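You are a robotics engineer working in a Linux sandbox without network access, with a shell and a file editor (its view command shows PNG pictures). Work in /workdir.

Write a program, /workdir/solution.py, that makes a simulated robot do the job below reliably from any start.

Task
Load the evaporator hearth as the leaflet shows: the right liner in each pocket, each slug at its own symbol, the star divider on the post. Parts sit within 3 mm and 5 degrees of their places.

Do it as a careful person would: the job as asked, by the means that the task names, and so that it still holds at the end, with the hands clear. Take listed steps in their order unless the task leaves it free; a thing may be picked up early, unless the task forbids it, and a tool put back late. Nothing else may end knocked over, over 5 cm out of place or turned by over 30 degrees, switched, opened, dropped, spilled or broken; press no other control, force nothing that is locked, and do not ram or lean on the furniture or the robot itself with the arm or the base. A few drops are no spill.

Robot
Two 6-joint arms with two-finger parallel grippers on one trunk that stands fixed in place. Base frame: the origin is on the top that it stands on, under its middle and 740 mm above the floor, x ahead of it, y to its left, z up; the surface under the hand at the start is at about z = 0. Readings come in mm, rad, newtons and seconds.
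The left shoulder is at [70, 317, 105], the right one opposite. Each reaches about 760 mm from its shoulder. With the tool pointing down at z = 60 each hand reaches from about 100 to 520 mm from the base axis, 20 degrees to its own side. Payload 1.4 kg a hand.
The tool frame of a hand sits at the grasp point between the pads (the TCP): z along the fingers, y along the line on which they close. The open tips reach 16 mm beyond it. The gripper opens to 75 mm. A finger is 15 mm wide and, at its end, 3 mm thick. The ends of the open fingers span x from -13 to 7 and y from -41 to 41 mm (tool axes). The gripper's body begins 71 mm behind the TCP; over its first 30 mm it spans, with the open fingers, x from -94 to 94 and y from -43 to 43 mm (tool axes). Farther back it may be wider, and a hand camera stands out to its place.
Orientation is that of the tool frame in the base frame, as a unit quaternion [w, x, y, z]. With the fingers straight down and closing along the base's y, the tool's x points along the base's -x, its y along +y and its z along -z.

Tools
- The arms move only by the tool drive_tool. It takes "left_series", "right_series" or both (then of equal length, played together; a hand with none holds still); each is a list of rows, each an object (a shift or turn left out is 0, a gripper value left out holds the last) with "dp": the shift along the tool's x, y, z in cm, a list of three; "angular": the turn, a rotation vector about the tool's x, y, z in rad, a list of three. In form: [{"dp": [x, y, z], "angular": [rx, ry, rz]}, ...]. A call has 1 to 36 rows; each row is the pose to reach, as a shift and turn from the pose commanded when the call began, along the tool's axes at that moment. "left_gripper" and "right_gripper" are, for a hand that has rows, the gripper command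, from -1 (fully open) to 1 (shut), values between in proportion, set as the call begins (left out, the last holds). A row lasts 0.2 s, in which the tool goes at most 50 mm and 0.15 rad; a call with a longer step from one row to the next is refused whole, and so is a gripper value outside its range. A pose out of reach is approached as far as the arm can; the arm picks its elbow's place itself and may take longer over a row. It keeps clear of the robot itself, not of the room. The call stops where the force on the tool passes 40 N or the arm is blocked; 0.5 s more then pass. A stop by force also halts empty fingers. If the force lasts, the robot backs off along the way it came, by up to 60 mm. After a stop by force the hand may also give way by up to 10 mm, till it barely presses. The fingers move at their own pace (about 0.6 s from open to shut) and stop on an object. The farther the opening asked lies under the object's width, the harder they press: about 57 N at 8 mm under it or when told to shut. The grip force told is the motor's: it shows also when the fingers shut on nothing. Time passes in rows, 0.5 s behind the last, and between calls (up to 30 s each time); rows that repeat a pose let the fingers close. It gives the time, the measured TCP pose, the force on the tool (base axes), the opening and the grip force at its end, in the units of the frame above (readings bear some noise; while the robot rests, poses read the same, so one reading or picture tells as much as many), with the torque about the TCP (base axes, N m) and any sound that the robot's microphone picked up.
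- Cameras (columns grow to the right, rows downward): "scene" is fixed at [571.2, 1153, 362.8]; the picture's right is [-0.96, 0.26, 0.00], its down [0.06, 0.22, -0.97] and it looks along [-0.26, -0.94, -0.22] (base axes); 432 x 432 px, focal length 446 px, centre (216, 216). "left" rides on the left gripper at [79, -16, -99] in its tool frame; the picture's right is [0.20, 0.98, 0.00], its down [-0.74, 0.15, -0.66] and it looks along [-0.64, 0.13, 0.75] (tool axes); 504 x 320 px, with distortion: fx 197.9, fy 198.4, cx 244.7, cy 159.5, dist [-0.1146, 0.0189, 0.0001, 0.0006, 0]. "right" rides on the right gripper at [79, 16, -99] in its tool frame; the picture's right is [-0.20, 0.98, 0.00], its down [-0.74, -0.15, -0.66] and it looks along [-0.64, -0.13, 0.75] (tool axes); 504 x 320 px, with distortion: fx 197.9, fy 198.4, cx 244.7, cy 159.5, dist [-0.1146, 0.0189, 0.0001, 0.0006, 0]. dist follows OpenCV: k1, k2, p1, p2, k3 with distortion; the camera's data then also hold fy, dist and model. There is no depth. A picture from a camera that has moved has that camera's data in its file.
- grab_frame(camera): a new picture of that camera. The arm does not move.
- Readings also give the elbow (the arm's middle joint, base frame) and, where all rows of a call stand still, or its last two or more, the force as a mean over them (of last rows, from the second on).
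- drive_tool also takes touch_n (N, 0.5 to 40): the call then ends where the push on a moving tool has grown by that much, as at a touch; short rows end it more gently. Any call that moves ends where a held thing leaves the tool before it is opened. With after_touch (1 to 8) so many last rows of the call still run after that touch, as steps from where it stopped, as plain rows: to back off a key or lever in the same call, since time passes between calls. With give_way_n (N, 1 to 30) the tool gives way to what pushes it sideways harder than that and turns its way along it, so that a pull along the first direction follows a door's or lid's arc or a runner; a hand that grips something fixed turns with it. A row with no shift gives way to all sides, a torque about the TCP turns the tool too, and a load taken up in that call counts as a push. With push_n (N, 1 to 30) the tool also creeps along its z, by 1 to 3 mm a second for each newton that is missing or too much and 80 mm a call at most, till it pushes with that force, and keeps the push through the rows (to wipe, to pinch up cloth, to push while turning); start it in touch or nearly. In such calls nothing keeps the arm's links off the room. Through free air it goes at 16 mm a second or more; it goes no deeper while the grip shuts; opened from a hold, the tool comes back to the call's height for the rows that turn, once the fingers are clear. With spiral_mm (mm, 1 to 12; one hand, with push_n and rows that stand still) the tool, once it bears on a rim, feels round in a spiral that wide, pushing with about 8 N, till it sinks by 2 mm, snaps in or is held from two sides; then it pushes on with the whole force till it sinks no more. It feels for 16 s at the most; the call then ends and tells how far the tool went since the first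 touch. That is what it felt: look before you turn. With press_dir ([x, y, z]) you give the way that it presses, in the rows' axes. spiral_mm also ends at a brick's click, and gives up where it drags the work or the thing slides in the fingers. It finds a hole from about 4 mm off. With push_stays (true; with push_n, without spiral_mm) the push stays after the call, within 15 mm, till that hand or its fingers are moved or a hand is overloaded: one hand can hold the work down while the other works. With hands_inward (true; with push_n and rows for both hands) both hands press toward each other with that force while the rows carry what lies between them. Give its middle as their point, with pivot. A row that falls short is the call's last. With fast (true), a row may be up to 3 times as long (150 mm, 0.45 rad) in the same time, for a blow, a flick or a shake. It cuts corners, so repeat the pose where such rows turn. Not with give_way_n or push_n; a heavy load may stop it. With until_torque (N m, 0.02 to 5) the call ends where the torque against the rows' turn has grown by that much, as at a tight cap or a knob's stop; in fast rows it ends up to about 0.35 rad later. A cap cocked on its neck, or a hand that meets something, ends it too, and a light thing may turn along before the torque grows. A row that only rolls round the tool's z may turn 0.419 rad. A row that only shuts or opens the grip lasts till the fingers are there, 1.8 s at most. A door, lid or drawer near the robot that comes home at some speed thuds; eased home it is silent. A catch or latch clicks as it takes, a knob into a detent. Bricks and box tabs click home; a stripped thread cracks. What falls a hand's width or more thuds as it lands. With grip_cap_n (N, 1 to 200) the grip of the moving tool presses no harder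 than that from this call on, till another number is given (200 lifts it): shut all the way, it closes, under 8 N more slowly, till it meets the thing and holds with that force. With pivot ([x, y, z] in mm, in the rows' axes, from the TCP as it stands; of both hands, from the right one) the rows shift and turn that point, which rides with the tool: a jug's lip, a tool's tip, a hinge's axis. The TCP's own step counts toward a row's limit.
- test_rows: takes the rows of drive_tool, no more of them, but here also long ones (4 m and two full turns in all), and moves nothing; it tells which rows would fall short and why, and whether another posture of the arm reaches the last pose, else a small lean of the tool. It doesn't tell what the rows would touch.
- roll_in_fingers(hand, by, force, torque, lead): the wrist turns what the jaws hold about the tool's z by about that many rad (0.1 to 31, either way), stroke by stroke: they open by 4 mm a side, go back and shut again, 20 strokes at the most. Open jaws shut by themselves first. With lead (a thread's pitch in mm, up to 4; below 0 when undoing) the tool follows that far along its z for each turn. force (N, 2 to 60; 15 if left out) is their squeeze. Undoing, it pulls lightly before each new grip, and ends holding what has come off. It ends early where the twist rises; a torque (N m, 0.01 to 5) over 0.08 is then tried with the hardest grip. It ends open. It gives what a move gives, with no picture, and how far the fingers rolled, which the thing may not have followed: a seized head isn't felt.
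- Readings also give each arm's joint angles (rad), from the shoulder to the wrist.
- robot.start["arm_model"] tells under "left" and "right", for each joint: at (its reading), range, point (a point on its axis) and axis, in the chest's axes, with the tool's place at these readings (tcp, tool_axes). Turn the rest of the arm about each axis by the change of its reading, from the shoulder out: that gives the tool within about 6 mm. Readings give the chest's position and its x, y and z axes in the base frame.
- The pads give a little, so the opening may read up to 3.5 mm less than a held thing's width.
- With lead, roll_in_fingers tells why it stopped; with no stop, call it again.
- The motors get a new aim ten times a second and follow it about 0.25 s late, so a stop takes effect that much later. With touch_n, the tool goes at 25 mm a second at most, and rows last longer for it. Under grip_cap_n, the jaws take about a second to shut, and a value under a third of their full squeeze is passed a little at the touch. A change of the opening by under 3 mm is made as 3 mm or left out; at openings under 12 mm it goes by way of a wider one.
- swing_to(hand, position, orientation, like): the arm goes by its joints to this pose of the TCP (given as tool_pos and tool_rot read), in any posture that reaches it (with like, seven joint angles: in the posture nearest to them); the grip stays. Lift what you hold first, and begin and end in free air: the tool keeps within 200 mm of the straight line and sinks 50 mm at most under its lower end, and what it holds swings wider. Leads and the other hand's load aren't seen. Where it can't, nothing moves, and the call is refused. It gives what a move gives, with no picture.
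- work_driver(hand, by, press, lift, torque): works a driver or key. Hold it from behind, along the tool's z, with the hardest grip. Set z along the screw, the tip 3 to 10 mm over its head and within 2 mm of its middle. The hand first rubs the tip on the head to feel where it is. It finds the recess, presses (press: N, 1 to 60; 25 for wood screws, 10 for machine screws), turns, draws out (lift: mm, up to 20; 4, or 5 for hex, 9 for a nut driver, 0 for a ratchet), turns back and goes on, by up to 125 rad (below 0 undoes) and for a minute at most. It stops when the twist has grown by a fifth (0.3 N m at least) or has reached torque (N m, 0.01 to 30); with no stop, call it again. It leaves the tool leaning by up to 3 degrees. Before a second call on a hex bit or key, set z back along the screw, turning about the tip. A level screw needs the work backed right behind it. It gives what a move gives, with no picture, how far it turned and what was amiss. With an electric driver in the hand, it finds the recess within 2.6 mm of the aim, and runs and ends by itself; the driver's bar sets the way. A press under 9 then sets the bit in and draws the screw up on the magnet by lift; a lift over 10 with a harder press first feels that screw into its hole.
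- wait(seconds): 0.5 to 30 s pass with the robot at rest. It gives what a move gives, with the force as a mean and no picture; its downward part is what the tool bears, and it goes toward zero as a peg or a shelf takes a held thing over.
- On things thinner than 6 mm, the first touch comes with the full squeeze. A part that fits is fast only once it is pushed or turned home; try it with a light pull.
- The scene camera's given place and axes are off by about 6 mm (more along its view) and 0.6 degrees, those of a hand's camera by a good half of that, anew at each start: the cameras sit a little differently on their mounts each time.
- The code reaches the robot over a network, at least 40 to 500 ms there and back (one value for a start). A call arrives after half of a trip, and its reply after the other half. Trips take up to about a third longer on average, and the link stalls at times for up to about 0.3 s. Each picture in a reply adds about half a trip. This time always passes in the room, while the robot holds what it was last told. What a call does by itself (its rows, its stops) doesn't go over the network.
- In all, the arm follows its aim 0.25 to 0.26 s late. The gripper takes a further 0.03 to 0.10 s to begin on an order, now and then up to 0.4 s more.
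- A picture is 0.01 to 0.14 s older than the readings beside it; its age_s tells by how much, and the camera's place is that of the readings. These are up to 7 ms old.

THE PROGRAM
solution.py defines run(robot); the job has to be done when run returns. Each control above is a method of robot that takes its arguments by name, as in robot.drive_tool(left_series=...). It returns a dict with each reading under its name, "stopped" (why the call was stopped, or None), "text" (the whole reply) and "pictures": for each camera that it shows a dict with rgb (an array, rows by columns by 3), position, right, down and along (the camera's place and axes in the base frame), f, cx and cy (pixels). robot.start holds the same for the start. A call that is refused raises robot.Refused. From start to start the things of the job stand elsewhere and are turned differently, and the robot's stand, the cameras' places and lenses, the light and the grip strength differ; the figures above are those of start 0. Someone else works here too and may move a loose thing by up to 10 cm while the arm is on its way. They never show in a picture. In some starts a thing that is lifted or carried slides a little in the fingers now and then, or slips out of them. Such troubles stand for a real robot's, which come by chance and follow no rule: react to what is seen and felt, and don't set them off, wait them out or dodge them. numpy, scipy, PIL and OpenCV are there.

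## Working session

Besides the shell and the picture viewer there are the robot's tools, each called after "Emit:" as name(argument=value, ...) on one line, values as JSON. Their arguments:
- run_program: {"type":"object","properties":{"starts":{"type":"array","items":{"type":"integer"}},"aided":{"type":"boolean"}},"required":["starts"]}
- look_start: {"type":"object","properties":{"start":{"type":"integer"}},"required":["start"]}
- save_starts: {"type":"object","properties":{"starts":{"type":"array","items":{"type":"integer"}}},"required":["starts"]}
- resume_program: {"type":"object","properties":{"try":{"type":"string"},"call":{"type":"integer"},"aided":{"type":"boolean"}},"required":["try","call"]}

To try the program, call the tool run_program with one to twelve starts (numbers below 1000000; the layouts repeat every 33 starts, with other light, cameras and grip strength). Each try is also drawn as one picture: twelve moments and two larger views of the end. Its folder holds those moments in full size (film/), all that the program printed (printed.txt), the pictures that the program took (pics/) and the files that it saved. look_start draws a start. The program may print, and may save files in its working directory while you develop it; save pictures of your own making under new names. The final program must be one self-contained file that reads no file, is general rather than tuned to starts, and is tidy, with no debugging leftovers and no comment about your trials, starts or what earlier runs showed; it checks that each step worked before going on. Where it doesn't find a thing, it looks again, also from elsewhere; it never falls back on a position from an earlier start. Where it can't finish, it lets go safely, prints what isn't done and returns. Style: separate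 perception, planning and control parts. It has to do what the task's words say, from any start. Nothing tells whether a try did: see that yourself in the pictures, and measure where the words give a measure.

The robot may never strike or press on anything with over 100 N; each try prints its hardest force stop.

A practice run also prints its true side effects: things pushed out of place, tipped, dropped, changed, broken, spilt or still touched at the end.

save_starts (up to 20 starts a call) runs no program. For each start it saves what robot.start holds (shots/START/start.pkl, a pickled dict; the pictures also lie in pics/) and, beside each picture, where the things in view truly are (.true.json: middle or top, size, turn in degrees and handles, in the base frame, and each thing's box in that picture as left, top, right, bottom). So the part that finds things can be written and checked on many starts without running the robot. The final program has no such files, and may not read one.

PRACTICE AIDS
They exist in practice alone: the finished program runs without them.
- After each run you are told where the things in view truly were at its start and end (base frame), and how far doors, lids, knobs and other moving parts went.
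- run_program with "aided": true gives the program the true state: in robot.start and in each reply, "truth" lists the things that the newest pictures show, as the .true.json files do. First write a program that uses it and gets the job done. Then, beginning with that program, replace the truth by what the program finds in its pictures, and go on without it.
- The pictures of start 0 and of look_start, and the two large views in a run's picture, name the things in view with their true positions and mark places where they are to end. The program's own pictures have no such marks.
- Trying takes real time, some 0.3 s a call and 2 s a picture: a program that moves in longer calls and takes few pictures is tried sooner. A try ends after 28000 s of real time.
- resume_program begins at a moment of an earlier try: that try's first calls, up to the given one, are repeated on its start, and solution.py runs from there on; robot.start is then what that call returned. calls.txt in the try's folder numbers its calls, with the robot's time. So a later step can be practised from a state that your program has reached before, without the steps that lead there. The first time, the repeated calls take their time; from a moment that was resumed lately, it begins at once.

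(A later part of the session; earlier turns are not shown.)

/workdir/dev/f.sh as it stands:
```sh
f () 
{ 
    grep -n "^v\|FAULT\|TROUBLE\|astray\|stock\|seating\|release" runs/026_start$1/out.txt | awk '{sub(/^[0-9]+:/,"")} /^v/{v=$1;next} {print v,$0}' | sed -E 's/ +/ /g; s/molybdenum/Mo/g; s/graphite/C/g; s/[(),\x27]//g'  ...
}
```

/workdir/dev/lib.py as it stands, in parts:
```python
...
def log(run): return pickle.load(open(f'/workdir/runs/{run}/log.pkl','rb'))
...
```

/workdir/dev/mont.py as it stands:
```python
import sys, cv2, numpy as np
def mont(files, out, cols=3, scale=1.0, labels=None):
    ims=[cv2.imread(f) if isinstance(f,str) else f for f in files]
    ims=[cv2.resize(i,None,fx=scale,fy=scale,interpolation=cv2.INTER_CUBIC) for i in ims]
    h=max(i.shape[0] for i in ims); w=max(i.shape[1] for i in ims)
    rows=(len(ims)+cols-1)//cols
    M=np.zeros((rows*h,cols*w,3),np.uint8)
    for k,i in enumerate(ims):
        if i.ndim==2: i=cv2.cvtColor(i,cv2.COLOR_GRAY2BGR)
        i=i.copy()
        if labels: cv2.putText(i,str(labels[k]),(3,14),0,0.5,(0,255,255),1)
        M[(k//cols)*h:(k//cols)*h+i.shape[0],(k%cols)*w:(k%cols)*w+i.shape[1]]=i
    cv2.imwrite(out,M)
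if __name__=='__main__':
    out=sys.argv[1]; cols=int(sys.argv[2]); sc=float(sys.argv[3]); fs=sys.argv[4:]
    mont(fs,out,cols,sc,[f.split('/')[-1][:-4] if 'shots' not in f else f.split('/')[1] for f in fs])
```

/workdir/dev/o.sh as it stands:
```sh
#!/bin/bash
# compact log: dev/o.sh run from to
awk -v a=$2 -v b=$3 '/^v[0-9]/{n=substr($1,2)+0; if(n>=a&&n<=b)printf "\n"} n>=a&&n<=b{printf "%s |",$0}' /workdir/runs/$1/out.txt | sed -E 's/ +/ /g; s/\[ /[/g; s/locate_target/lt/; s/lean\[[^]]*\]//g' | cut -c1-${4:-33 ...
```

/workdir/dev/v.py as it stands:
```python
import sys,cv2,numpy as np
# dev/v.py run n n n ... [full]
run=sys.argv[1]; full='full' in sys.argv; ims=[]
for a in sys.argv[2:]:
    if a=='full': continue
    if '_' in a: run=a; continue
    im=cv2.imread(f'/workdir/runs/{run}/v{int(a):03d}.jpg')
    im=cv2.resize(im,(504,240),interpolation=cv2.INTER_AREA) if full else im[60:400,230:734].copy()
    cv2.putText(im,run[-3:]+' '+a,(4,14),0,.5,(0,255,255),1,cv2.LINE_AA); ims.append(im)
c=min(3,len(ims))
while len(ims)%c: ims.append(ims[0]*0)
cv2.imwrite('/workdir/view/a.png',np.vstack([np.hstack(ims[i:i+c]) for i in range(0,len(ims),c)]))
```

Emit:
run_program(starts=[222,223,224,225,226,227,228,229,230], aided=true)

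```text
start 222: the program ran to its end; ended at 692 s after 389 calls; force stops 0; side effects: none; picture: runs/027_start222/film.png
truly, at the start (base frame, mm): molybdenum liner middle [543.0, 368.0, 16.0], turned -150.0 degrees; graphite liner middle [569.0, 463.0, 16.0], turned -150.0 degrees; titanium slug middle [122.0, 118.0, 16.0], turned -152.0 degrees; alumina liner middle [447.0, 394.0, 16.0], turned -150.0 degrees; germanium slug middle [209.0, 109.0, 16.0], turned -134.0 degrees; graphite liner middle [482.0, 333.0, 16.0], turned -150.0 degrees; aluminium slug middle [74.0, 80.0, 16.0], turned -143.0 degrees; molybdenum liner middle [508.0, 428.0, 16.0], turned -150.0 degrees; copper slug middle [170.0, 157.0, 16.0], turned -161.0 degrees; graphite liner middle [603.0, 402.0, 16.0], turned -150.0 degrees; star divider middle [290.0, -98.0, 23.0], turned 42.0 degrees; liner tray middle [525.0, 398.0, 6.0], turned -150.0 degrees; leaflet middle [616.0, 39.0, 133.0], turned -135.0 degrees; slug tray middle [142.0, 94.0, 6.0], turned -141.0 degrees
truly, at the end (base frame, mm): molybdenum liner middle [331.0, 235.0, 53.0], turned -178.0 degrees; gold slug middle [331.0, 235.0, 57.0], turned -85.0 degrees; graphite liner middle [318.0, 185.0, 53.0], turned 164.0 degrees; titanium slug middle [317.0, 184.0, 57.0], turned -100.0 degrees; alumina liner middle [354.0, 148.0, 53.0], turned 84.0 degrees; germanium slug middle [354.0, 148.0, 57.0], turned -103.0 degrees; graphite liner middle [404.0, 161.0, 53.0], turned -177.0 degrees; aluminium slug middle [404.0, 162.0, 57.0], turned -43.0 degrees; molybdenum liner middle [418.0, 211.0, 53.0], turned -179.0 degrees; copper slug middle [418.0, 211.0, 57.0], turned -69.0 degrees; graphite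 liner middle [381.0, 248.0, 53.0], turned -160.0 degrees; silica slug middle [381.0, 249.0, 57.0], turned -62.0 degrees; star divider middle [367.0, 198.0, 79.0], turned 105.0 degrees; glove box middle [-60.0, -647.0, 35.0], turned -131.0 degrees
Trouble: dropped
The hearth is loaded.

start 223: the program ran to its end; ended at 728 s after 411 calls; force stops 0; side effects: none; picture: runs/027_start223/film.png
truly, at the start (base frame, mm): molybdenum liner middle [511.0, 447.0, 16.0], turned -127.0 degrees; gold slug middle [173.0, 79.0, 16.0], turned -78.0 degrees; graphite liner middle [497.0, 545.0, 16.0], turned -127.0 degrees; titanium slug middle [126.0, 153.0, 16.0], turned -114.0 degrees; alumina liner middle [413.0, 433.0, 16.0], turned -127.0 degrees; germanium slug middle [200.0, 200.0, 16.0], turned -96.0 degrees; graphite liner middle [469.0, 391.0, 16.0], turned -127.0 degrees; aluminium slug middle [113.0, 93.0, 16.0], turned -105.0 degrees; molybdenum liner middle [455.0, 489.0, 16.0], turned -127.0 degrees; copper slug middle [140.0, 214.0, 16.0], turned -123.0 degrees; graphite liner middle [553.0, 503.0, 16.0], turned -127.0 degrees; silica slug middle [187.0, 139.0, 16.0], turned -87.0 degrees; star divider middle [277.0, -140.0, 23.0], turned -77.0 degrees; leaflet middle [619.0, 32.0, 133.0], turned -132.0 degrees; liner tray middle [483.0, 468.0, 6.0], turned -127.0 degrees; slug tray middle [156.0, 146.0, 6.0], turned -103.0 degrees
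truly, at the end (base frame, mm): molybdenum liner middle [331.0, 235.0, 53.0], turned -158.0 degrees; gold slug middle [332.0, 235.0, 57.0], turned -33.0 degrees; graphite liner middle [317.0, 185.0, 53.0], turned 88.0 degrees; titanium slug middle [317.0, 185.0, 57.0], turned -24.0 degrees; alumina liner middle [354.0, 148.0, 53.0], turned -167.0 degrees; germanium slug middle [354.0, 148.0, 57.0], turned -35.0 degrees; graphite liner middle [405.0, 161.0, 53.0], turned -158.0 degrees; aluminium slug middle [405.0, 161.0, 57.0], turned -46.0 degrees; molybdenum liner middle [418.0, 211.0, 53.0], turned -165.0 degrees; copper slug middle [418.0, 211.0, 57.0], turned -136.0 degrees; graphite liner middle [382.0, 249.0, 53.0], turned -161.0 degrees; silica slug middle [382.0, 248.0, 57.0], turned -19.0 degrees; star divider middle [367.0, 198.0, 79.0], turned -15.0 degrees; glove box middle [-60.0, -647.0, 35.0], turned -131.0 degrees; slug tray middle [156.0, 146.0, 6.0], turned -103.0 degrees; liner tray middle [483.0, 468.0, 6.0], turned -127.0 degrees
Trouble: dropped
Trouble: dropped
The hearth is loaded.

start 224: the program ran to its end; ended at 575 s after 253 calls; force stops 0; side effects: none; picture: runs/027_start224/film.png
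truly, at the start (base frame, mm): molybdenum liner middle [499.0, 301.0, 16.0], turned -133.0 degrees; gold slug middle [184.0, -114.0, 16.0], turned -108.0 degrees; graphite liner middle [495.0, 400.0, 16.0], turned -133.0 degrees; titanium slug middle [181.0, -27.0, 16.0], turned -144.0 degrees; alumina liner middle [400.0, 297.0, 16.0], turned -133.0 degrees; germanium slug middle [268.0, -24.0, 16.0], turned -126.0 degrees; graphite liner middle [451.0, 250.0, 16.0], turned -133.0 degrees; aluminium slug middle [139.0, -72.0, 16.0], turned -135.0 degrees; molybdenum liner middle [447.0, 349.0, 16.0], turned -133.0 degrees; copper slug middle [223.0, 19.0, 16.0], turned -153.0 degrees; graphite liner middle [546.0, 352.0, 16.0], turned -133.0 degrees; silica slug middle [226.0, -69.0, 16.0], turned -117.0 degrees; star divider middle [343.0, -293.0, 23.0], turned -142.0 degrees; liner tray middle [473.0, 325.0, 6.0], turned -133.0 degrees; slug tray middle [204.0, -48.0, 6.0], turned -133.0 degrees; leaflet middle [536.0, -32.0, 133.0], turned -130.0 degrees
truly, at the end (base frame, mm): molybdenum liner middle [499.0, 301.0, 16.0], turned -133.0 degrees; gold slug middle [184.0, -114.0, 16.0], turned -108.0 degrees; graphite liner middle [465.0, 247.0, 16.0], turned -110.0 degrees; titanium slug middle [181.0, -27.0, 16.0], turned -144.0 degrees; alumina liner middle [400.0, 297.0, 16.0], turned -133.0 degrees; germanium slug middle [268.0, -24.0, 16.0], turned -126.0 degrees; graphite liner middle [334.0, 91.0, 53.0], turned -149.0 degrees; aluminium slug middle [139.0, -72.0, 16.0], turned -135.0 degrees; molybdenum liner middle [447.0, 349.0, 16.0], turned -133.0 degrees; copper slug middle [223.0, 19.0, 16.0], turned -153.0 degrees; graphite liner middle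 [546.0, 352.0, 16.0], turned -133.0 degrees; silica slug middle [226.0, -69.0, 16.0], turned -117.0 degrees; star divider middle [343.0, -293.0, 23.0], turned -142.0 degrees; glove box middle [-131.0, -718.0, 35.0], turned -131.0 degrees
Trouble: dropped
Trouble: dropped
Trouble: the graphite stands otherwise than thought
Trouble: the graphite stands otherwise than thought
Trouble: the graphite isn't where it was
Trouble: the graphite stands otherwise than thought
Trouble: the graphite isn't where it was
Trouble: the graphite stands otherwise than thought
Trouble: the graphite isn't where it was
Trouble: the graphite stands otherwise than thought
Trouble: the graphite isn't where it was
Trouble: the graphite stands otherwise than thought
Trouble: the graphite isn't where it was
Trouble: the graphite stands otherwise than thought
Trouble: the graphite isn't where it was
Trouble: the graphite stands otherwise than thought
Not done: graphite at Ti, graphite at SiO2, alumina at Ge, molybdenum at Cu, molybdenum at Au, Ge at Ge, Ti at Ti, Au at Au, Al at Al, Cu at Cu, SiO2 at SiO2, divider at post.

start 225: the program ran to its end; ended at 680 s after 415 calls; force stops 0; side effects: none; picture: runs/027_start225/film.png
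truly, at the start (base frame, mm): molybdenum liner middle [587.0, 343.0, 16.0], turned -162.0 degrees; gold slug middle [165.0, 51.0, 16.0], turned -110.0 degrees; graphite liner middle [631.0, 432.0, 16.0], turned -162.0 degrees; titanium slug middle [166.0, 139.0, 16.0], turned -146.0 degrees; alumina liner middle [498.0, 387.0, 16.0], turned -162.0 degrees; germanium slug middle [253.0, 139.0, 16.0], turned -128.0 degrees; graphite liner middle [520.0, 321.0, 16.0], turned -162.0 degrees; aluminium slug middle [122.0, 96.0, 16.0], turned -137.0 degrees; molybdenum liner middle [565.0, 409.0, 16.0], turned -162.0 degrees; copper slug middle [210.0, 183.0, 16.0], turned -155.0 degrees; graphite liner middle [653.0, 365.0, 16.0], turned -162.0 degrees; silica slug middle [209.0, 95.0, 16.0], turned -119.0 degrees; star divider middle [206.0, -127.0, 23.0], turned 169.0 degrees; leaflet middle [588.0, 6.0, 133.0], turned -130.0 degrees; slug tray middle [187.0, 117.0, 6.0], turned -135.0 degrees
truly, at the end (base frame, mm): molybdenum liner middle [331.0, 235.0, 53.0], turned -179.0 degrees; gold slug middle [331.0, 235.0, 57.0], turned -81.0 degrees; graphite liner middle [318.0, 185.0, 53.0], turned 146.0 degrees; titanium slug middle [318.0, 185.0, 57.0], turned -110.0 degrees; alumina liner middle [355.0, 148.0, 53.0], turned 167.0 degrees; germanium slug middle [355.0, 148.0, 57.0], turned -56.0 degrees; graphite liner middle [405.0, 161.0, 53.0], turned -175.0 degrees; aluminium slug middle [405.0, 161.0, 57.0], turned -77.0 degrees; molybdenum liner middle [418.0, 211.0, 53.0], turned 166.0 degrees; copper slug middle [419.0, 211.0, 57.0], turned -127.0 degrees; graphite liner middle [381.0, 248.0, 53.0], turned -178.0 degrees; silica slug middle [381.0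, 248.0, 57.0], turned -76.0 degrees; star divider middle [368.0, 198.0, 79.0], turned -135.0 degrees; glove box middle [-60.0, -647.0, 35.0], turned -131.0 degrees
Trouble: dropped
Trouble: the liner stands otherwise than thought
Trouble: the graphite doesn't enter its place
Trouble: the place for the graphite isn't seen
Trouble: dropped
The hearth is loaded.

start 226: the program ran to its end; ended at 793 s after 394 calls; force stops 0; side effects: none; picture: runs/027_start226/film.png
truly, at the start (base frame, mm): molybdenum liner middle [485.0, 430.0, 16.0], turned -111.0 degrees; gold slug middle [202.0, 6.0, 16.0], turned -99.0 degrees; graphite liner middle [446.0, 521.0, 16.0], turned -111.0 degrees; titanium slug middle [186.0, 93.0, 16.0], turned -135.0 degrees; alumina liner middle [394.0, 391.0, 16.0], turned -111.0 degrees; germanium slug middle [273.0, 109.0, 16.0], turned -117.0 degrees; graphite liner middle [460.0, 365.0, 16.0], turned -111.0 degrees; aluminium slug middle [151.0, 42.0, 16.0], turned -126.0 degrees; molybdenum liner middle [420.0, 456.0, 16.0], turned -111.0 degrees; copper slug middle [222.0, 144.0, 16.0], turned -144.0 degrees; graphite liner middle [511.0, 495.0, 16.0], turned -111.0 degrees; silica slug middle [238.0, 58.0, 16.0], turned -108.0 degrees; star divider middle [279.0, -121.0, 23.0], turned 146.0 degrees; liner tray middle [453.0, 443.0, 6.0], turned -111.0 degrees; slug tray middle [212.0, 75.0, 6.0], turned -124.0 degrees; leaflet middle [576.0, 29.0, 133.0], turned -146.0 degrees
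truly, at the end (base frame, mm): molybdenum liner middle [331.0, 234.0, 53.0], turned -144.0 degrees; gold slug middle [331.0, 234.0, 57.0], turned 9.0 degrees; graphite liner middle [317.0, 184.0, 53.0], turned -171.0 degrees; titanium slug middle [317.0, 184.0, 57.0], turned -105.0 degrees; alumina liner middle [354.0, 147.0, 53.0], turned -166.0 degrees; germanium slug middle [354.0, 148.0, 57.0], turned -73.0 degrees; graphite liner middle [404.0, 161.0, 53.0], turned -143.0 degrees; aluminium slug middle [404.0, 161.0, 57.0], turned -84.0 degrees; molybdenum liner middle [418.0, 212.0, 53.0], turned -142.0 degrees; copper slug middle [418.0, 212.0, 57.0], turned -114.0 degrees; graphite liner middle [381.0, 248.0, 53.0], turned -142.0 degrees; silica slug middle [381.0, 247.0, 57.0], turned -65.0 degrees; star divider middle [368.0, 198.0, 79.0], turned 165.0 degrees; glove box middle [-60.0, -647.0, 35.0], turned -131.0 degrees; liner tray middle [453.0, 443.0, 6.0], turned -111.0 degrees
Trouble: dropped
Trouble: dropped
Trouble: dropped
Trouble: dropped
The hearth is loaded.

start 227: the program ran to its end; ended at 900 s after 512 calls; force stops 0; side effects: none; picture: runs/027_start227/film.png
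truly, at the start (base frame, mm): molybdenum liner middle [516.0, 421.0, 16.0], turned -172.0 degrees; gold slug middle [159.0, 46.0, 16.0], turned -96.0 degrees; graphite liner middle [575.0, 501.0, 16.0], turned -172.0 degrees; titanium slug middle [137.0, 131.0, 16.0], turned -132.0 degrees; alumina liner middle [436.0, 480.0, 16.0], turned -172.0 degrees; germanium slug middle [222.0, 152.0, 16.0], turned -114.0 degrees; graphite liner middle [446.0, 411.0, 16.0], turned -172.0 degrees; aluminium slug middle [106.0, 77.0, 16.0], turned -123.0 degrees; molybdenum liner middle [505.0, 490.0, 16.0], turned -172.0 degrees; copper slug middle [169.0, 184.0, 16.0], turned -141.0 degrees; graphite liner middle [585.0, 431.0, 16.0], turned -172.0 degrees; silica slug middle [191.0, 99.0, 16.0], turned -105.0 degrees; star divider middle [284.0, -107.0, 23.0], turned -73.0 degrees; leaflet middle [625.0, 26.0, 133.0], turned -135.0 degrees; liner tray middle [510.0, 456.0, 6.0], turned -172.0 degrees; slug tray middle [164.0, 115.0, 6.0], turned -121.0 degrees
truly, at the end (base frame, mm): molybdenum liner middle [418.0, 211.0, 53.0], turned -114.0 degrees; gold slug middle [330.0, 235.0, 57.0], turned -34.0 degrees; graphite liner middle [381.0, 248.0, 53.0], turned 161.0 degrees; titanium slug middle [318.0, 185.0, 57.0], turned -84.0 degrees; alumina liner middle [354.0, 148.0, 53.0], turned 131.0 degrees; germanium slug middle [354.0, 148.0, 57.0], turned -97.0 degrees; graphite liner middle [405.0, 161.0, 53.0], turned 143.0 degrees; aluminium slug middle [405.0, 162.0, 57.0], turned -61.0 degrees; molybdenum liner middle [331.0, 235.0, 53.0], turned 144.0 degrees; copper slug middle [418.0, 212.0, 57.0], turned -51.0 degrees; graphite liner middle [318.0, 185.0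, 53.0], turned 147.0 degrees; silica slug middle [381.0, 248.0, 57.0], turned -59.0 degrees; star divider middle [367.0, 198.0, 79.0], turned -15.0 degrees; glove box middle [-60.0, -647.0, 35.0], turned -131.0 degrees
Trouble: dropped
Trouble: dropped
Trouble: dropped
Trouble: the fingers don't get down round the graphite
Trouble: dropped
Trouble: the Al stands otherwise than thought
The hearth is loaded.

start 228: the program ran to its end; ended at 668 s after 388 calls; force stops 0; side effects: none; picture: runs/027_start228/film.png
truly, at the start (base frame, mm): molybdenum liner middle [588.0, 347.0, 16.0], turned -159.0 degrees; gold slug middle [220.0, -54.0, 16.0], turned -111.0 degrees; graphite liner middle [628.0, 437.0, 16.0], turned -159.0 degrees; titanium slug middle [221.0, 34.0, 16.0], turned -147.0 degrees; alumina liner middle [497.0, 387.0, 16.0], turned -159.0 degrees; germanium slug middle [309.0, 33.0, 16.0], turned -129.0 degrees; graphite liner middle [523.0, 321.0, 16.0], turned -159.0 degrees; aluminium slug middle [177.0, -9.0, 16.0], turned -138.0 degrees; molybdenum liner middle [563.0, 412.0, 16.0], turned -159.0 degrees; copper slug middle [266.0, 77.0, 16.0], turned -156.0 degrees; graphite liner middle [653.0, 372.0, 16.0], turned -159.0 degrees; silica slug middle [264.0, -10.0, 16.0], turned -120.0 degrees; star divider middle [309.0, -188.0, 23.0], turned 46.0 degrees; slug tray middle [243.0, 12.0, 6.0], turned -136.0 degrees; leaflet middle [617.0, 30.0, 133.0], turned -140.0 degrees; liner tray middle [575.0, 379.0, 6.0], turned -159.0 degrees
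truly, at the end (base frame, mm): molybdenum liner middle [331.0, 235.0, 53.0], turned -172.0 degrees; gold slug middle [331.0, 236.0, 57.0], turned -63.0 degrees; graphite liner middle [318.0, 185.0, 53.0], turned 158.0 degrees; titanium slug middle [318.0, 184.0, 57.0], turned -114.0 degrees; alumina liner middle [354.0, 148.0, 53.0], turned 159.0 degrees; germanium slug middle [354.0, 148.0, 57.0], turned -111.0 degrees; graphite liner middle [404.0, 162.0, 53.0], turned 160.0 degrees; aluminium slug middle [404.0, 161.0, 57.0], turned -97.0 degrees; molybdenum liner middle [418.0, 212.0, 53.0], turned 171.0 degrees; copper slug middle [418.0, 212.0, 57.0], turned -124.0 degrees; graphite liner middle [381.0, 249.0, 53.0], turned -171.0 degrees; silica slug middle [381.0, 249.0, 57.0], turned -73.0 degrees; star divider middle [368.0, 198.0, 79.0], turned 165.0 degrees; glove box middle [-60.0, -647.0, 35.0], turned -131.0 degrees
Trouble: dropped
The hearth is loaded.

start 229: the program ran to its end; ended at 606 s after 345 calls; force stops 0; side effects: none; picture: runs/027_start229/film.png
truly, at the start (base frame, mm): molybdenum liner middle [520.0, 393.0, 16.0], turned -124.0 degrees; gold slug middle [175.0, 12.0, 16.0], turned -117.0 degrees; graphite liner middle [501.0, 490.0, 16.0], turned -124.0 degrees; titanium slug middle [186.0, 99.0, 16.0], turned -153.0 degrees; alumina liner middle [423.0, 373.0, 16.0], turned -124.0 degrees; germanium slug middle [273.0, 89.0, 16.0], turned -135.0 degrees; graphite liner middle [481.0, 335.0, 16.0], turned -124.0 degrees; aluminium slug middle [137.0, 61.0, 16.0], turned -144.0 degrees; molybdenum liner middle [462.0, 432.0, 16.0], turned -124.0 degrees; copper slug middle [234.0, 138.0, 16.0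], turned -162.0 degrees; graphite liner middle [559.0, 451.0, 16.0], turned -124.0 degrees; silica slug middle [224.0, 51.0, 16.0], turned -126.0 degrees; star divider middle [248.0, -193.0, 23.0], turned 37.0 degrees; liner tray middle [491.0, 412.0, 6.0], turned -124.0 degrees; leaflet middle [538.0, 70.0, 133.0], turned -139.0 degrees; slug tray middle [205.0, 75.0, 6.0], turned -142.0 degrees
truly, at the end (base frame, mm): molybdenum liner middle [331.0, 235.0, 53.0], turned -138.0 degrees; gold slug middle [332.0, 235.0, 57.0], turned -61.0 degrees; graphite liner middle [318.0, 184.0, 53.0], turned -168.0 degrees; titanium slug middle [318.0, 184.0, 57.0], turned -125.0 degrees; alumina liner middle [354.0, 148.0, 53.0], turned -155.0 degrees; germanium slug middle [355.0, 148.0, 57.0], turned -122.0 degrees; graphite liner middle [404.0, 161.0, 53.0], turned -157.0 degrees; aluminium slug middle [405.0, 161.0, 57.0], turned -103.0 degrees; molybdenum liner middle [418.0, 211.0, 53.0], turned -155.0 degrees; copper slug middle [419.0, 211.0, 57.0], turned -134.0 degrees; graphite liner middle [381.0, 248.0, 53.0], turned 177.0 degrees; silica slug middle [381.0, 248.0, 57.0], turned -81.0 degrees; star divider middle [368.0, 198.0, 79.0], turned 105.0 degrees; glove box middle [-60.0, -647.0, 35.0], turned -131.0 degrees
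Trouble: dropped
Trouble: dropped
The hearth is loaded.

start 230: the program ran to its end; ended at 1255 s after 713 calls; force stops 0; side effects: none; picture: runs/027_start230/film.png
truly, at the start (base frame, mm): molybdenum liner middle [467.0, 412.0, 16.0], turned -170.0 degrees; gold slug middle [114.0, 52.0, 16.0], turned -144.0 degrees; graphite liner middle [524.0, 493.0, 16.0], turned -170.0 degrees; titanium slug middle [163.0, 124.0, 16.0], turned -180.0 degrees; alumina liner middle [386.0, 469.0, 16.0], turned -170.0 degrees; germanium slug middle [236.0, 76.0, 16.0], turned -162.0 degrees; graphite liner middle [398.0, 400.0, 16.0], turned -170.0 degrees; aluminium slug middle [102.0, 112.0, 16.0], turned -171.0 degrees; molybdenum liner middle [455.0, 481.0, 16.0], turned -170.0 degrees; copper slug middle [224.0, 137.0, 16.0], turned 171.0 degrees; graphite liner middle [536.0, 424.0, 16.0], turned -170.0 degrees; silica slug middle [175.0, 64.0, 16.0], turned -153.0 degrees; star divider middle [233.0, -120.0, 23.0], turned -131.0 degrees; leaflet middle [560.0, 61.0, 133.0], turned -129.0 degrees; liner tray middle [461.0, 446.0, 6.0], turned -170.0 degrees; slug tray middle [169.0, 94.0, 6.0], turned -169.0 degrees
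truly, at the end (base frame, mm): molybdenum liner middle [418.0, 212.0, 53.0], turned 162.0 degrees; gold slug middle [331.0, 234.0, 57.0], turned -97.0 degrees; graphite liner middle [381.0, 248.0, 53.0], turned 165.0 degrees; titanium slug middle [318.0, 184.0, 57.0], turned -157.0 degrees; alumina liner middle [354.0, 148.0, 53.0], turned 130.0 degrees; germanium slug middle [354.0, 148.0, 57.0], turned -133.0 degrees; graphite liner middle [404.0, 161.0, 53.0], turned 147.0 degrees; aluminium slug middle [405.0, 161.0, 57.0], turned -109.0 degrees; molybdenum liner middle [331.0, 235.0, 53.0], turned 145.0 degrees; copper slug middle [418.0, 212.0, 57.0], turned -156.0 degrees; graphite liner middle [318.0, 184.0, 53.0], turned 144.0 degrees; silica slug middle [381.0, 248.0, 57.0], turned -104.0 degrees; star divider middle [368.0, 198.0, 79.0], turned -75.0 degrees; glove box middle [-60.0, -647.0, 35.0], turned -131.0 degrees; liner tray middle [461.0, 446.0, 6.0], turned -170.0 degrees
Trouble: the graphite doesn't sit in its place
Trouble: dropped
Trouble: the fingers closed to 0 mm on the liner
Trouble: the fingers closed to 0 mm on the liner
Trouble: the fingers closed to 0 mm on the liner
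Trouble: the left camera can't be brought over [148. 326.]
Trouble: the alumina isn't found
Trouble: the fingers closed to 0 mm on the liner
Trouble: the left camera can't be brought over [149. 329.]
Trouble: the fingers closed to 0 mm on the liner
Trouble: the fingers closed to 0 mm on the liner
Trouble: the fingers closed to 0 mm on the liner
Trouble: the left camera can't be brought over [148. 329.]
Trouble: the alumina isn't found
Trouble: the molybdenum doesn't sit in its place
Trouble: the left arm was stopped: stopped in row 5 (left hand): the held thing left the tool; the commanded pose is now the measured one
The hearth is loaded.
```

```bash
cd /workdir; sed -i 's#runs/026_start\$1#$(ls -d runs/*_start$1 | tail -1)#' dev/f.sh; . dev/f.sh; f 224 0 36; echo; f 225 10 40; echo; f 230 40 75; OMP_NUM_THREADS=1 timeout 500 python3 dev/p1.py $(seq 0 32) | cut -c1-160
```

```text
v1 stock [C 545 357 C 491 402 C 457 249 alumina 404 294 Mo 502 304 Mo 448 348] 
v4 !! FAULT drop C [364. 118.8 120.6]
v4 TROUBLE dropped
v5 stock [alumina 397 311 C 541 359 C 487 404 Mo 497 306 Mo 443 351 liner 432 135] ODD
v6 seating C [0.46]
v7 seating C [0.46 0.48]
v8 seating C [0.46 0.48 0.51]
v9 seating C [0.46 0.47 0.48 0.51]
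v9 seating C [0.46 0.47 0.48 0.51]
v9 seating C [0.25 0.43 0.47 0.48]
v9 seating C [0.38 0.39 0.41 0.47]
v9 seating C [0.42 0.47 0.5 0.5]
v9 seating C [0.38 0.39 0.4 0.44]
v9 seating C [0.27 0.35 0.44 0.46]
v9 astray 0.5 [-54. -35.6 70.6] 0.03
v13 release liner [ 0.9 -0.6 1.8] 1.0
v14 stock [C 540 359 C 486 404 C 448 270 alumina 398 296 Mo 496 305 Mo 442 350 liner 427 127] 
v20 release C [-0.2 -0.4 5.7] 4.8
v21 seating C [0.74]
v24 !! FAULT drop C [458.8 185.1 121.9]
v24 TROUBLE dropped
v25 stock [Mo 496 318 alumina 396 308 C 498 165 C 548 352 Mo 450 344 liner 431 130] 
v26 TROUBLE the C stands otherwise than thought
v30 release C [ -5.2 -10. 25.4] 1.0
v31 stock [C 542 364 Mo 496 310 Mo 443 355 alumina 398 301 C 453 248 liner 448 156] 
v32 TROUBLE the C stands otherwise than thought
v34 TROUBLE the C isnt where it was
v35 stock [C 540 357 alumina 397 294 Mo 442 348 Mo 496 303 C 460 249 liner 445 147] 
v36 TROUBLE the C stands otherwise than thought

v14 release C [ 0.5 -0.6 4.2] 3.4
v15 seating C [0.7]
v21 TROUBLE the C doesnt enter its place
v23 TROUBLE the place for the C isnt seen
v25 release C [ 0.8 -1.2 3.7] 1.0
v26 stock [C 530 326 C 657 358 Mo 570 406 alumina 503 388 Mo 588 339] 
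v32 release C [ 0.1 -0.2 3.7] 3.4
v33 seating C [0.73]
v39 release C [-0.3 0.3 3.5] 2.5
v40 seating C [0.79]

v41 !! FAULT drop alumina [403.6 245.4 121.9]
v41 TROUBLE dropped
v42 stock [Mo 452 486 Mo 468 418 liner 460 267] ODD
v44 TROUBLE the fingers closed to 0 mm on the liner
v45 stock [Mo 461 411 Mo 445 479 liner 441 277] ODD
v47 TROUBLE the fingers closed to 0 mm on the liner
v48 stock [Mo 448 486 Mo 463 417] ODD
v49 stock [Mo 452 485 Mo 468 417] ODD
v50 stock [Mo 469 415 Mo 453 483] ODD
v51 stock [Mo 449 481 Mo 463 412] ODD
v52 stock [Mo 449 481 Mo 463 412 liner 458 269] ODD
v54 TROUBLE the fingers closed to 0 mm on the liner
v55 stock [Mo 447 480 Mo 463 411] ODD
v56 stock [Mo 447 480 Mo 463 411] ODD
v57 stock [Mo 455 481 Mo 472 413] ODD
v58 stock [Mo 454 497 Mo 472 428] ODD
v58 TROUBLE the left camera cant be brought over [148. 326.]
v59 stock [Mo 454 497 Mo 472 428] ODD
v60 stock [Mo 454 497 Mo 472 428] ODD
v61 stock [Mo 468 416 Mo 453 484] ODD
v62 stock [Mo 453 482 Mo 469 414] ODD
v63 stock [Mo 450 484 Mo 465 415] ODD
v63 TROUBLE the alumina isnt found
v64 stock [Mo 450 484 Mo 465 415 liner 447 251] ODD
v66 TROUBLE the fingers closed to 0 mm on the liner
v66 TROUBLE the left arm cant reach along a straight line
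v66 TROUBLE the left arm cant reach along a straight line
v66 TROUBLE the left arm cant reach along a straight line
v67 stock [Mo 461 412 Mo 450 484] ODD
v68 stock [Mo 461 412 Mo 450 484] ODD
v69 stock [Mo 459 482 Mo 475 413] ODD
v70 stock [Mo 454 498 Mo 472 432] ODD
v70 TROUBLE the left camera cant be brought over [149. 329.]
v71 stock [Mo 454 498 Mo 472 432] ODD
v72 stock [Mo 454 498 Mo 472 432] ODD
v73 stock [Mo 452 485 Mo 468 417] ODD
v74 stock [Mo 468 415 Mo 453 483] ODD
v75 stock [Mo 450 485 Mo 466 416 liner 469 238] ODD
0 divi>post None 2s slug R t6 r0 c0.00 rc0.1 L t26 r0 c0.00 rc0.3 liner R None 2s L t26 r0 c0.00 rc0.0 4s liner R None 2s L t26 r0 c0.00 rc0.0 liner R None 2s L
6 divi>post None 2s slug R t6 r0 c0.00 rc0.1 L t29 r0 c0.00 rc0.1 liner R None 2s L t29 r0 c0.00 rc0.1 liner R None 2s L t29 r0 c0.00 rc0.1 liner R None 2s L t2
8 divi>post None 1s slug R t23 r18 c0.00 rc0.1 L t37 r17 c0.17 rc0.1 liner R None 2s L t37 r17 c0.17 rc0.1 4s liner R None 2s L t37 r17 c0.17 rc0.1 liner R None
10 divi>post None 3s liner R None 3s L t29 r0 c0.00 rc0.0 4s liner R None 2s L t29 r0 c0.00 rc0.0 liner R None 2s L t29 r0 c0.00 rc0.0 5s
11 divi>post None 0s slug R t14 r0 c0.04 rc0.1 L t43 r0 c0.00 rc0.1 liner R None 2s L t43 r0 c0.00 rc0.1 liner R None 2s L t43 r0 c0.00 rc0.1 liner R None 2s L 
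12 divi>post None 0s slug R t26 r0 c0.00 rc0.1 L t40 r17 c0.00 rc0.0 liner R None 2s L t40 r17 c0.00 rc0.1 NOPATH liner R None 2s L t40 r17 c0.00 rc0.1 NOPATH l
17 divi>post None 1s slug R t17 r0 c0.00 rc0.0 L t37 r0 c0.00 rc0.1 liner R None 2s L t37 r0 c0.00 rc0.1 liner R None 2s L t37 r0 c0.00 rc0.1 liner R None 2s L 
18 divi>post None 1s slug R t17 r0 c0.00 rc0.1 L t34 r0 c0.00 rc0.1 liner R None 2s L t34 r0 c0.00 rc0.1 liner R None 2s L t34 r0 c0.00 rc0.1 liner R None 2s L 
21 divi>post None 1s slug R t14 r0 c0.00 rc0.1 L t34 r0 c0.00 rc0.0 liner R None 2s L t34 r0 c0.00 rc0.1 liner R None 2s L t34 r0 c0.00 rc0.1 liner R None 2s L 
25 Cu>Cu t3 r52 c0.79 rc0.0
26 divi>post None 0s slug R t32 r0 c0.04 rc0.1 L t49 r17 c0.49 rc3.4 liner R None 1s L t52 r17 c0.35 rc0.1 NOPATH liner R None 1s L t52 r17 c0.35 rc0.2 NOPATH l
30 divi>post None 2s slug R t11 r0 c0.00 rc0.1 L t26 r0 c0.05 rc0.0 liner R None 2s L t26 r0 c0.05 rc0.1 6s liner R None 2s L t26 r0 c0.05 rc0.1 4s liner R None
```

```bash
cd /workdir; dev/o.sh 027_start224 25 35 260; dev/o.sh 027_start225 16 24 700; python3 - <<'E'
exec(open('/workdir/dev/lib.py').read())
d=log('027_start224')
for n in (25,28,30,31,33): print(n,[(x['centre'],x.get('tilt')) for x in d['log'][n]['truth'] if x['name'].startswith('graphite')])
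d=log('027_start230')
for n in (42,44,47,54,66,75): print(n,[(x['centre'],x.get('tilt')) for x in d['log'][n]['truth'] if x['name'].startswith('alumina')],d['log'][n]['holders']['hearth'][:2,3])
E
python3 dev/v.py 027_start224 25 26 28 29 31 32 33 34; cp view/a.png view/b.png; python3 dev/v.py 027_start230 42 43 44 45 46 47
```

```text
v25 t203 scan/look_at [346.6 156.8 190.6] tilt 18 roll -1 open 74.9 F [4.7 -2.1 2.7] | level q0.83 s0.52 d[3.6 -0.3]  rise 4.2 | stock [('molybdenum', 496, 318), ('alumina', 396, 308), ('graphite', 498, 165), ('graphite', 548, 352), ('molybdenum', 450, 344), (
v26 t208 pick/locate [494. 170.2 66.7] tilt 19 roll -17 open 60.1 F [2.8 -0.5 1.5] | level q0.84 s0.33 d[-13.5 5. ]  rise 1.8 | cup [0.22, 0.22, 0.35] [5.3 -13. ] 1.35 | TROUBLE the graphite stands otherwise than thought | plan_grasp None |
v27 t224 pick/locate [505.9 157.7 68.9] tilt 20 roll 17 open 56.8 F [4.1 -1.6 1.3] | level q0.83 s0.47 d[-7.1 -12.1]  rise 0.1 | cup [0.42, 0.24, 0.37] [8.1 0.9] 1.35 |
v28 t227 pick/locate [507.1 145.8 48.2] tilt 20 roll 23 open 56.8 F [0.5 0.6 3.5] | level q0.72 s0.60 d[-3. -3.8]  rise -0.3 | cup [0.3] [0.6 1.9] 1.35 | plan_path [2.7s] |
v29 t246 place/locate_seat [446.5 230.6 75.4] tilt -0 roll 1 open 30.7 F [0.2 -1.5 1.3] | fix_held q0.17/0.18/0.18 None | level q0.81 s0.71 d[15.4 19.2]  rise -0.6 |
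v30 t249 place/locate_seat [463.7 248.3 50.5] tilt 1 roll -3 open 30.7 F [-4.5 -0.4 0.1] | fix_held q0.17/0.17/0.17 None | level q0.80 s0.64 d[0.4 -2.6]  rise -0.9 | release graphite [-5.2 -10. 25.4] 1.0 |
v31 t262 scan/look_at [393.6 213.6 188.4] tilt 17 roll 39 open 74.9 F [-3.7 2.6 -2.5] | level q0.70 s0.93 d[1.6 8.9]  rise 0.4 | stock [('graphite', 542, 364), ('molybdenum', 496, 310), ('molybdenum', 443, 355), ('alumina', 398, 301), ('graphite', 453, 248), (
v32 t267 pick/locate [450.7 248.6 71.3] tilt 5 roll -0 open 60.1 F [4.3 -1.6 1.1] | level q0.79 s0.76 d[-1.4 -7.3]  rise 0.3 | cup [0.36, 0.36, 0.74] [14.4 8.1] 3.14 | TROUBLE the graphite stands otherwise than thought | plan_grasp [6.4s] | plan_grasp None | p
v33 t294 pick/locate [455.7 249.8 65.5] tilt 49 roll -0 open 56.8 F [-0.4 -1. 2.7] | level q0.71 s0.64 d[4.6 4.9]  rise 7.5 | cup [0.81, 0.31, 0.76] [-3.2 -4.7] 3.14 |
v34 t297 pick/locate [457.6 250.3 40.2] tilt 49 roll 1 open 56.8 F [-0.3 -1.1 3.2] | level q0.33 s0.69 None | TROUBLE the graphite isn't where it was |
v35 t311 scan/look_at [434.1 284.7 186.7] tilt 17 roll -39 open 74.9 F [-7.4 0.9 -5.7] | level q0.83 s0.66 d[-5.7 -7. ]  rise 2.7 | stock [('graphite', 540, 357), ('alumina', 397, 294), ('molybdenum', 442, 348), ('molybdenum', 496, 303), ('graphite', 460, 249)


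v16 t150 pick/locate [630.4 425.4 72.2] tilt 34 roll 0 open 58.3 F [0. 0.4 1.5] | level q0.66 s0.45 d[-7. 6.1]  rise -3.7 | cup [0.72] [1.1 -0.7] 0.0 |
v17 t152 pick/locate [624.5 429.7 48. ] tilt 34 roll 0 open 58.3 F [6.3 0.6 -0.2] | level q0.65 s0.43 d[-0.5 2.1]  rise -6.1 | cup [0.7] [-0.5 0.2] 0.0 |
v18 t162 pick/locate [625.3 433.2 32.3] tilt 35 roll 0 open 36.9 F [-6. -1.5 0.1] | level q0.66 s0.40 d[-1. -2.2]  rise -5.1 | cup [0.66] [-1.8 1.3] 0.0 |
v19 t168 place/locate_seat [316.1 193.1 111.7] tilt 34 roll 3 open 36.9 F [1.6 -1.1 1.7] | fix_held q0.62/0.62/0.74 top[-1.1 -0.5 7. ] was[0.2 -0.5 7.6] rot[0. 10.3 -0. ] | level q0.75 s0.81 d[-4.2 -4.5]  rise -4.9 |
v20 t172 place/locate_seat [310.9 185.3 91.7] tilt 45 roll 5 open 36.9 F [2.9 -0.2 2.5] | fix_held q0.58/0.58/0.59 | level q0.72 s0.84 d[-0.3 -1.3]  rise -5.2 | step 2.0 8.2 | step 0.3 7.8 | step 1.2 3.3 |
v21 t175 place/locate_seat [311.3 183. 86.5] tilt 45 roll 6 open 36.9 F [1.6 0.8 3.5] | fix_held q0.49/0.49/0.50 | level q0.73 s0.82 d[0.4 -0.2]  rise -5.0 | step 1.5 3.5 | step 0.4 1.6 | step 0.2 -1.4 | step 0.2 -1.8 | step 0.3 -1.9 | step 0.2 -1.9 | step 0.6 5.3 | step 0.9 2.1 | step 0.6 -1.7 | step 0.3 -1.8 | step 0.3 -2.1 | step 0.2 -2.2 | step 0.7 1.7 | step 1.3 -1.8 | step 0.5 -1.6 | step 0.7 -2.0 | step 0.2 -2.1 | step 0.3 5.1 | step 0.2 1.5 | step 0.5 -1.7 | TROUBLE the graphite doesn't enter its place |
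v22 t212 place/locate_seat [508.4 331.5 70.6] tilt 44 roll -5 open 36.9 F [0.3 -0.1 2.5] | fix_held q0.68/0.69/0.75 | level q0.60 s0.86 d[5.9 -1.2]  rise -3.7 |
v23 t215 place/locate_seat [515.7 331.4 46.6] tilt 45 roll -4 open 36.9 F [-0.2 1.8 2.6] | fix_held q0.75/0.75/0.75 | level q0.42 s0.81 None | TROUBLE the place for the graphite isn't seen |
v24 t224 place/locate_seat [515.5 331.9 72.5] tilt 45 roll -4 open 36.9 F [-0.1 0.4 2.9] | fix_held q0.66/0.68/0.74 | level q0.55 s0.90 d[0.2 -1. ]  rise -4.0 |

25 [([513.0, 148.0, 12.0], 180), ([334.0, 91.0, 53.0], 0), ([546.0, 352.0, 16.0], 0)]
28 [([513.0, 148.0, 12.0], 180), ([334.0, 91.0, 53.0], 0), ([546.0, 352.0, 16.0], 0)]
30 [([468.0, 246.0, 28.0], 160), ([334.0, 91.0, 53.0], 0), ([546.0, 352.0, 16.0], 0)]
31 [([465.0, 247.0, 16.0], 180), ([334.0, 91.0, 53.0], 0), ([546.0, 352.0, 16.0], 0)]
33 [([465.0, 247.0, 16.0], 180), ([334.0, 91.0, 53.0], 0), ([546.0, 352.0, 16.0], 0)]
42 [([408.0, 247.0, 73.0], 24)] [372.86 196.78]
44 [([408.0, 247.0, 73.0], 24)] [371.74 194.72]
47 [([408.0, 247.0, 73.0], 24)] [372.74 196.33]
54 [([408.0, 247.0, 73.0], 24)] [371.61 194.86]
66 [([408.0, 247.0, 73.0], 24)] [370.33 195.04]
75 [([408.0, 247.0, 73.0], 24)] [371.53 192.83]
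```

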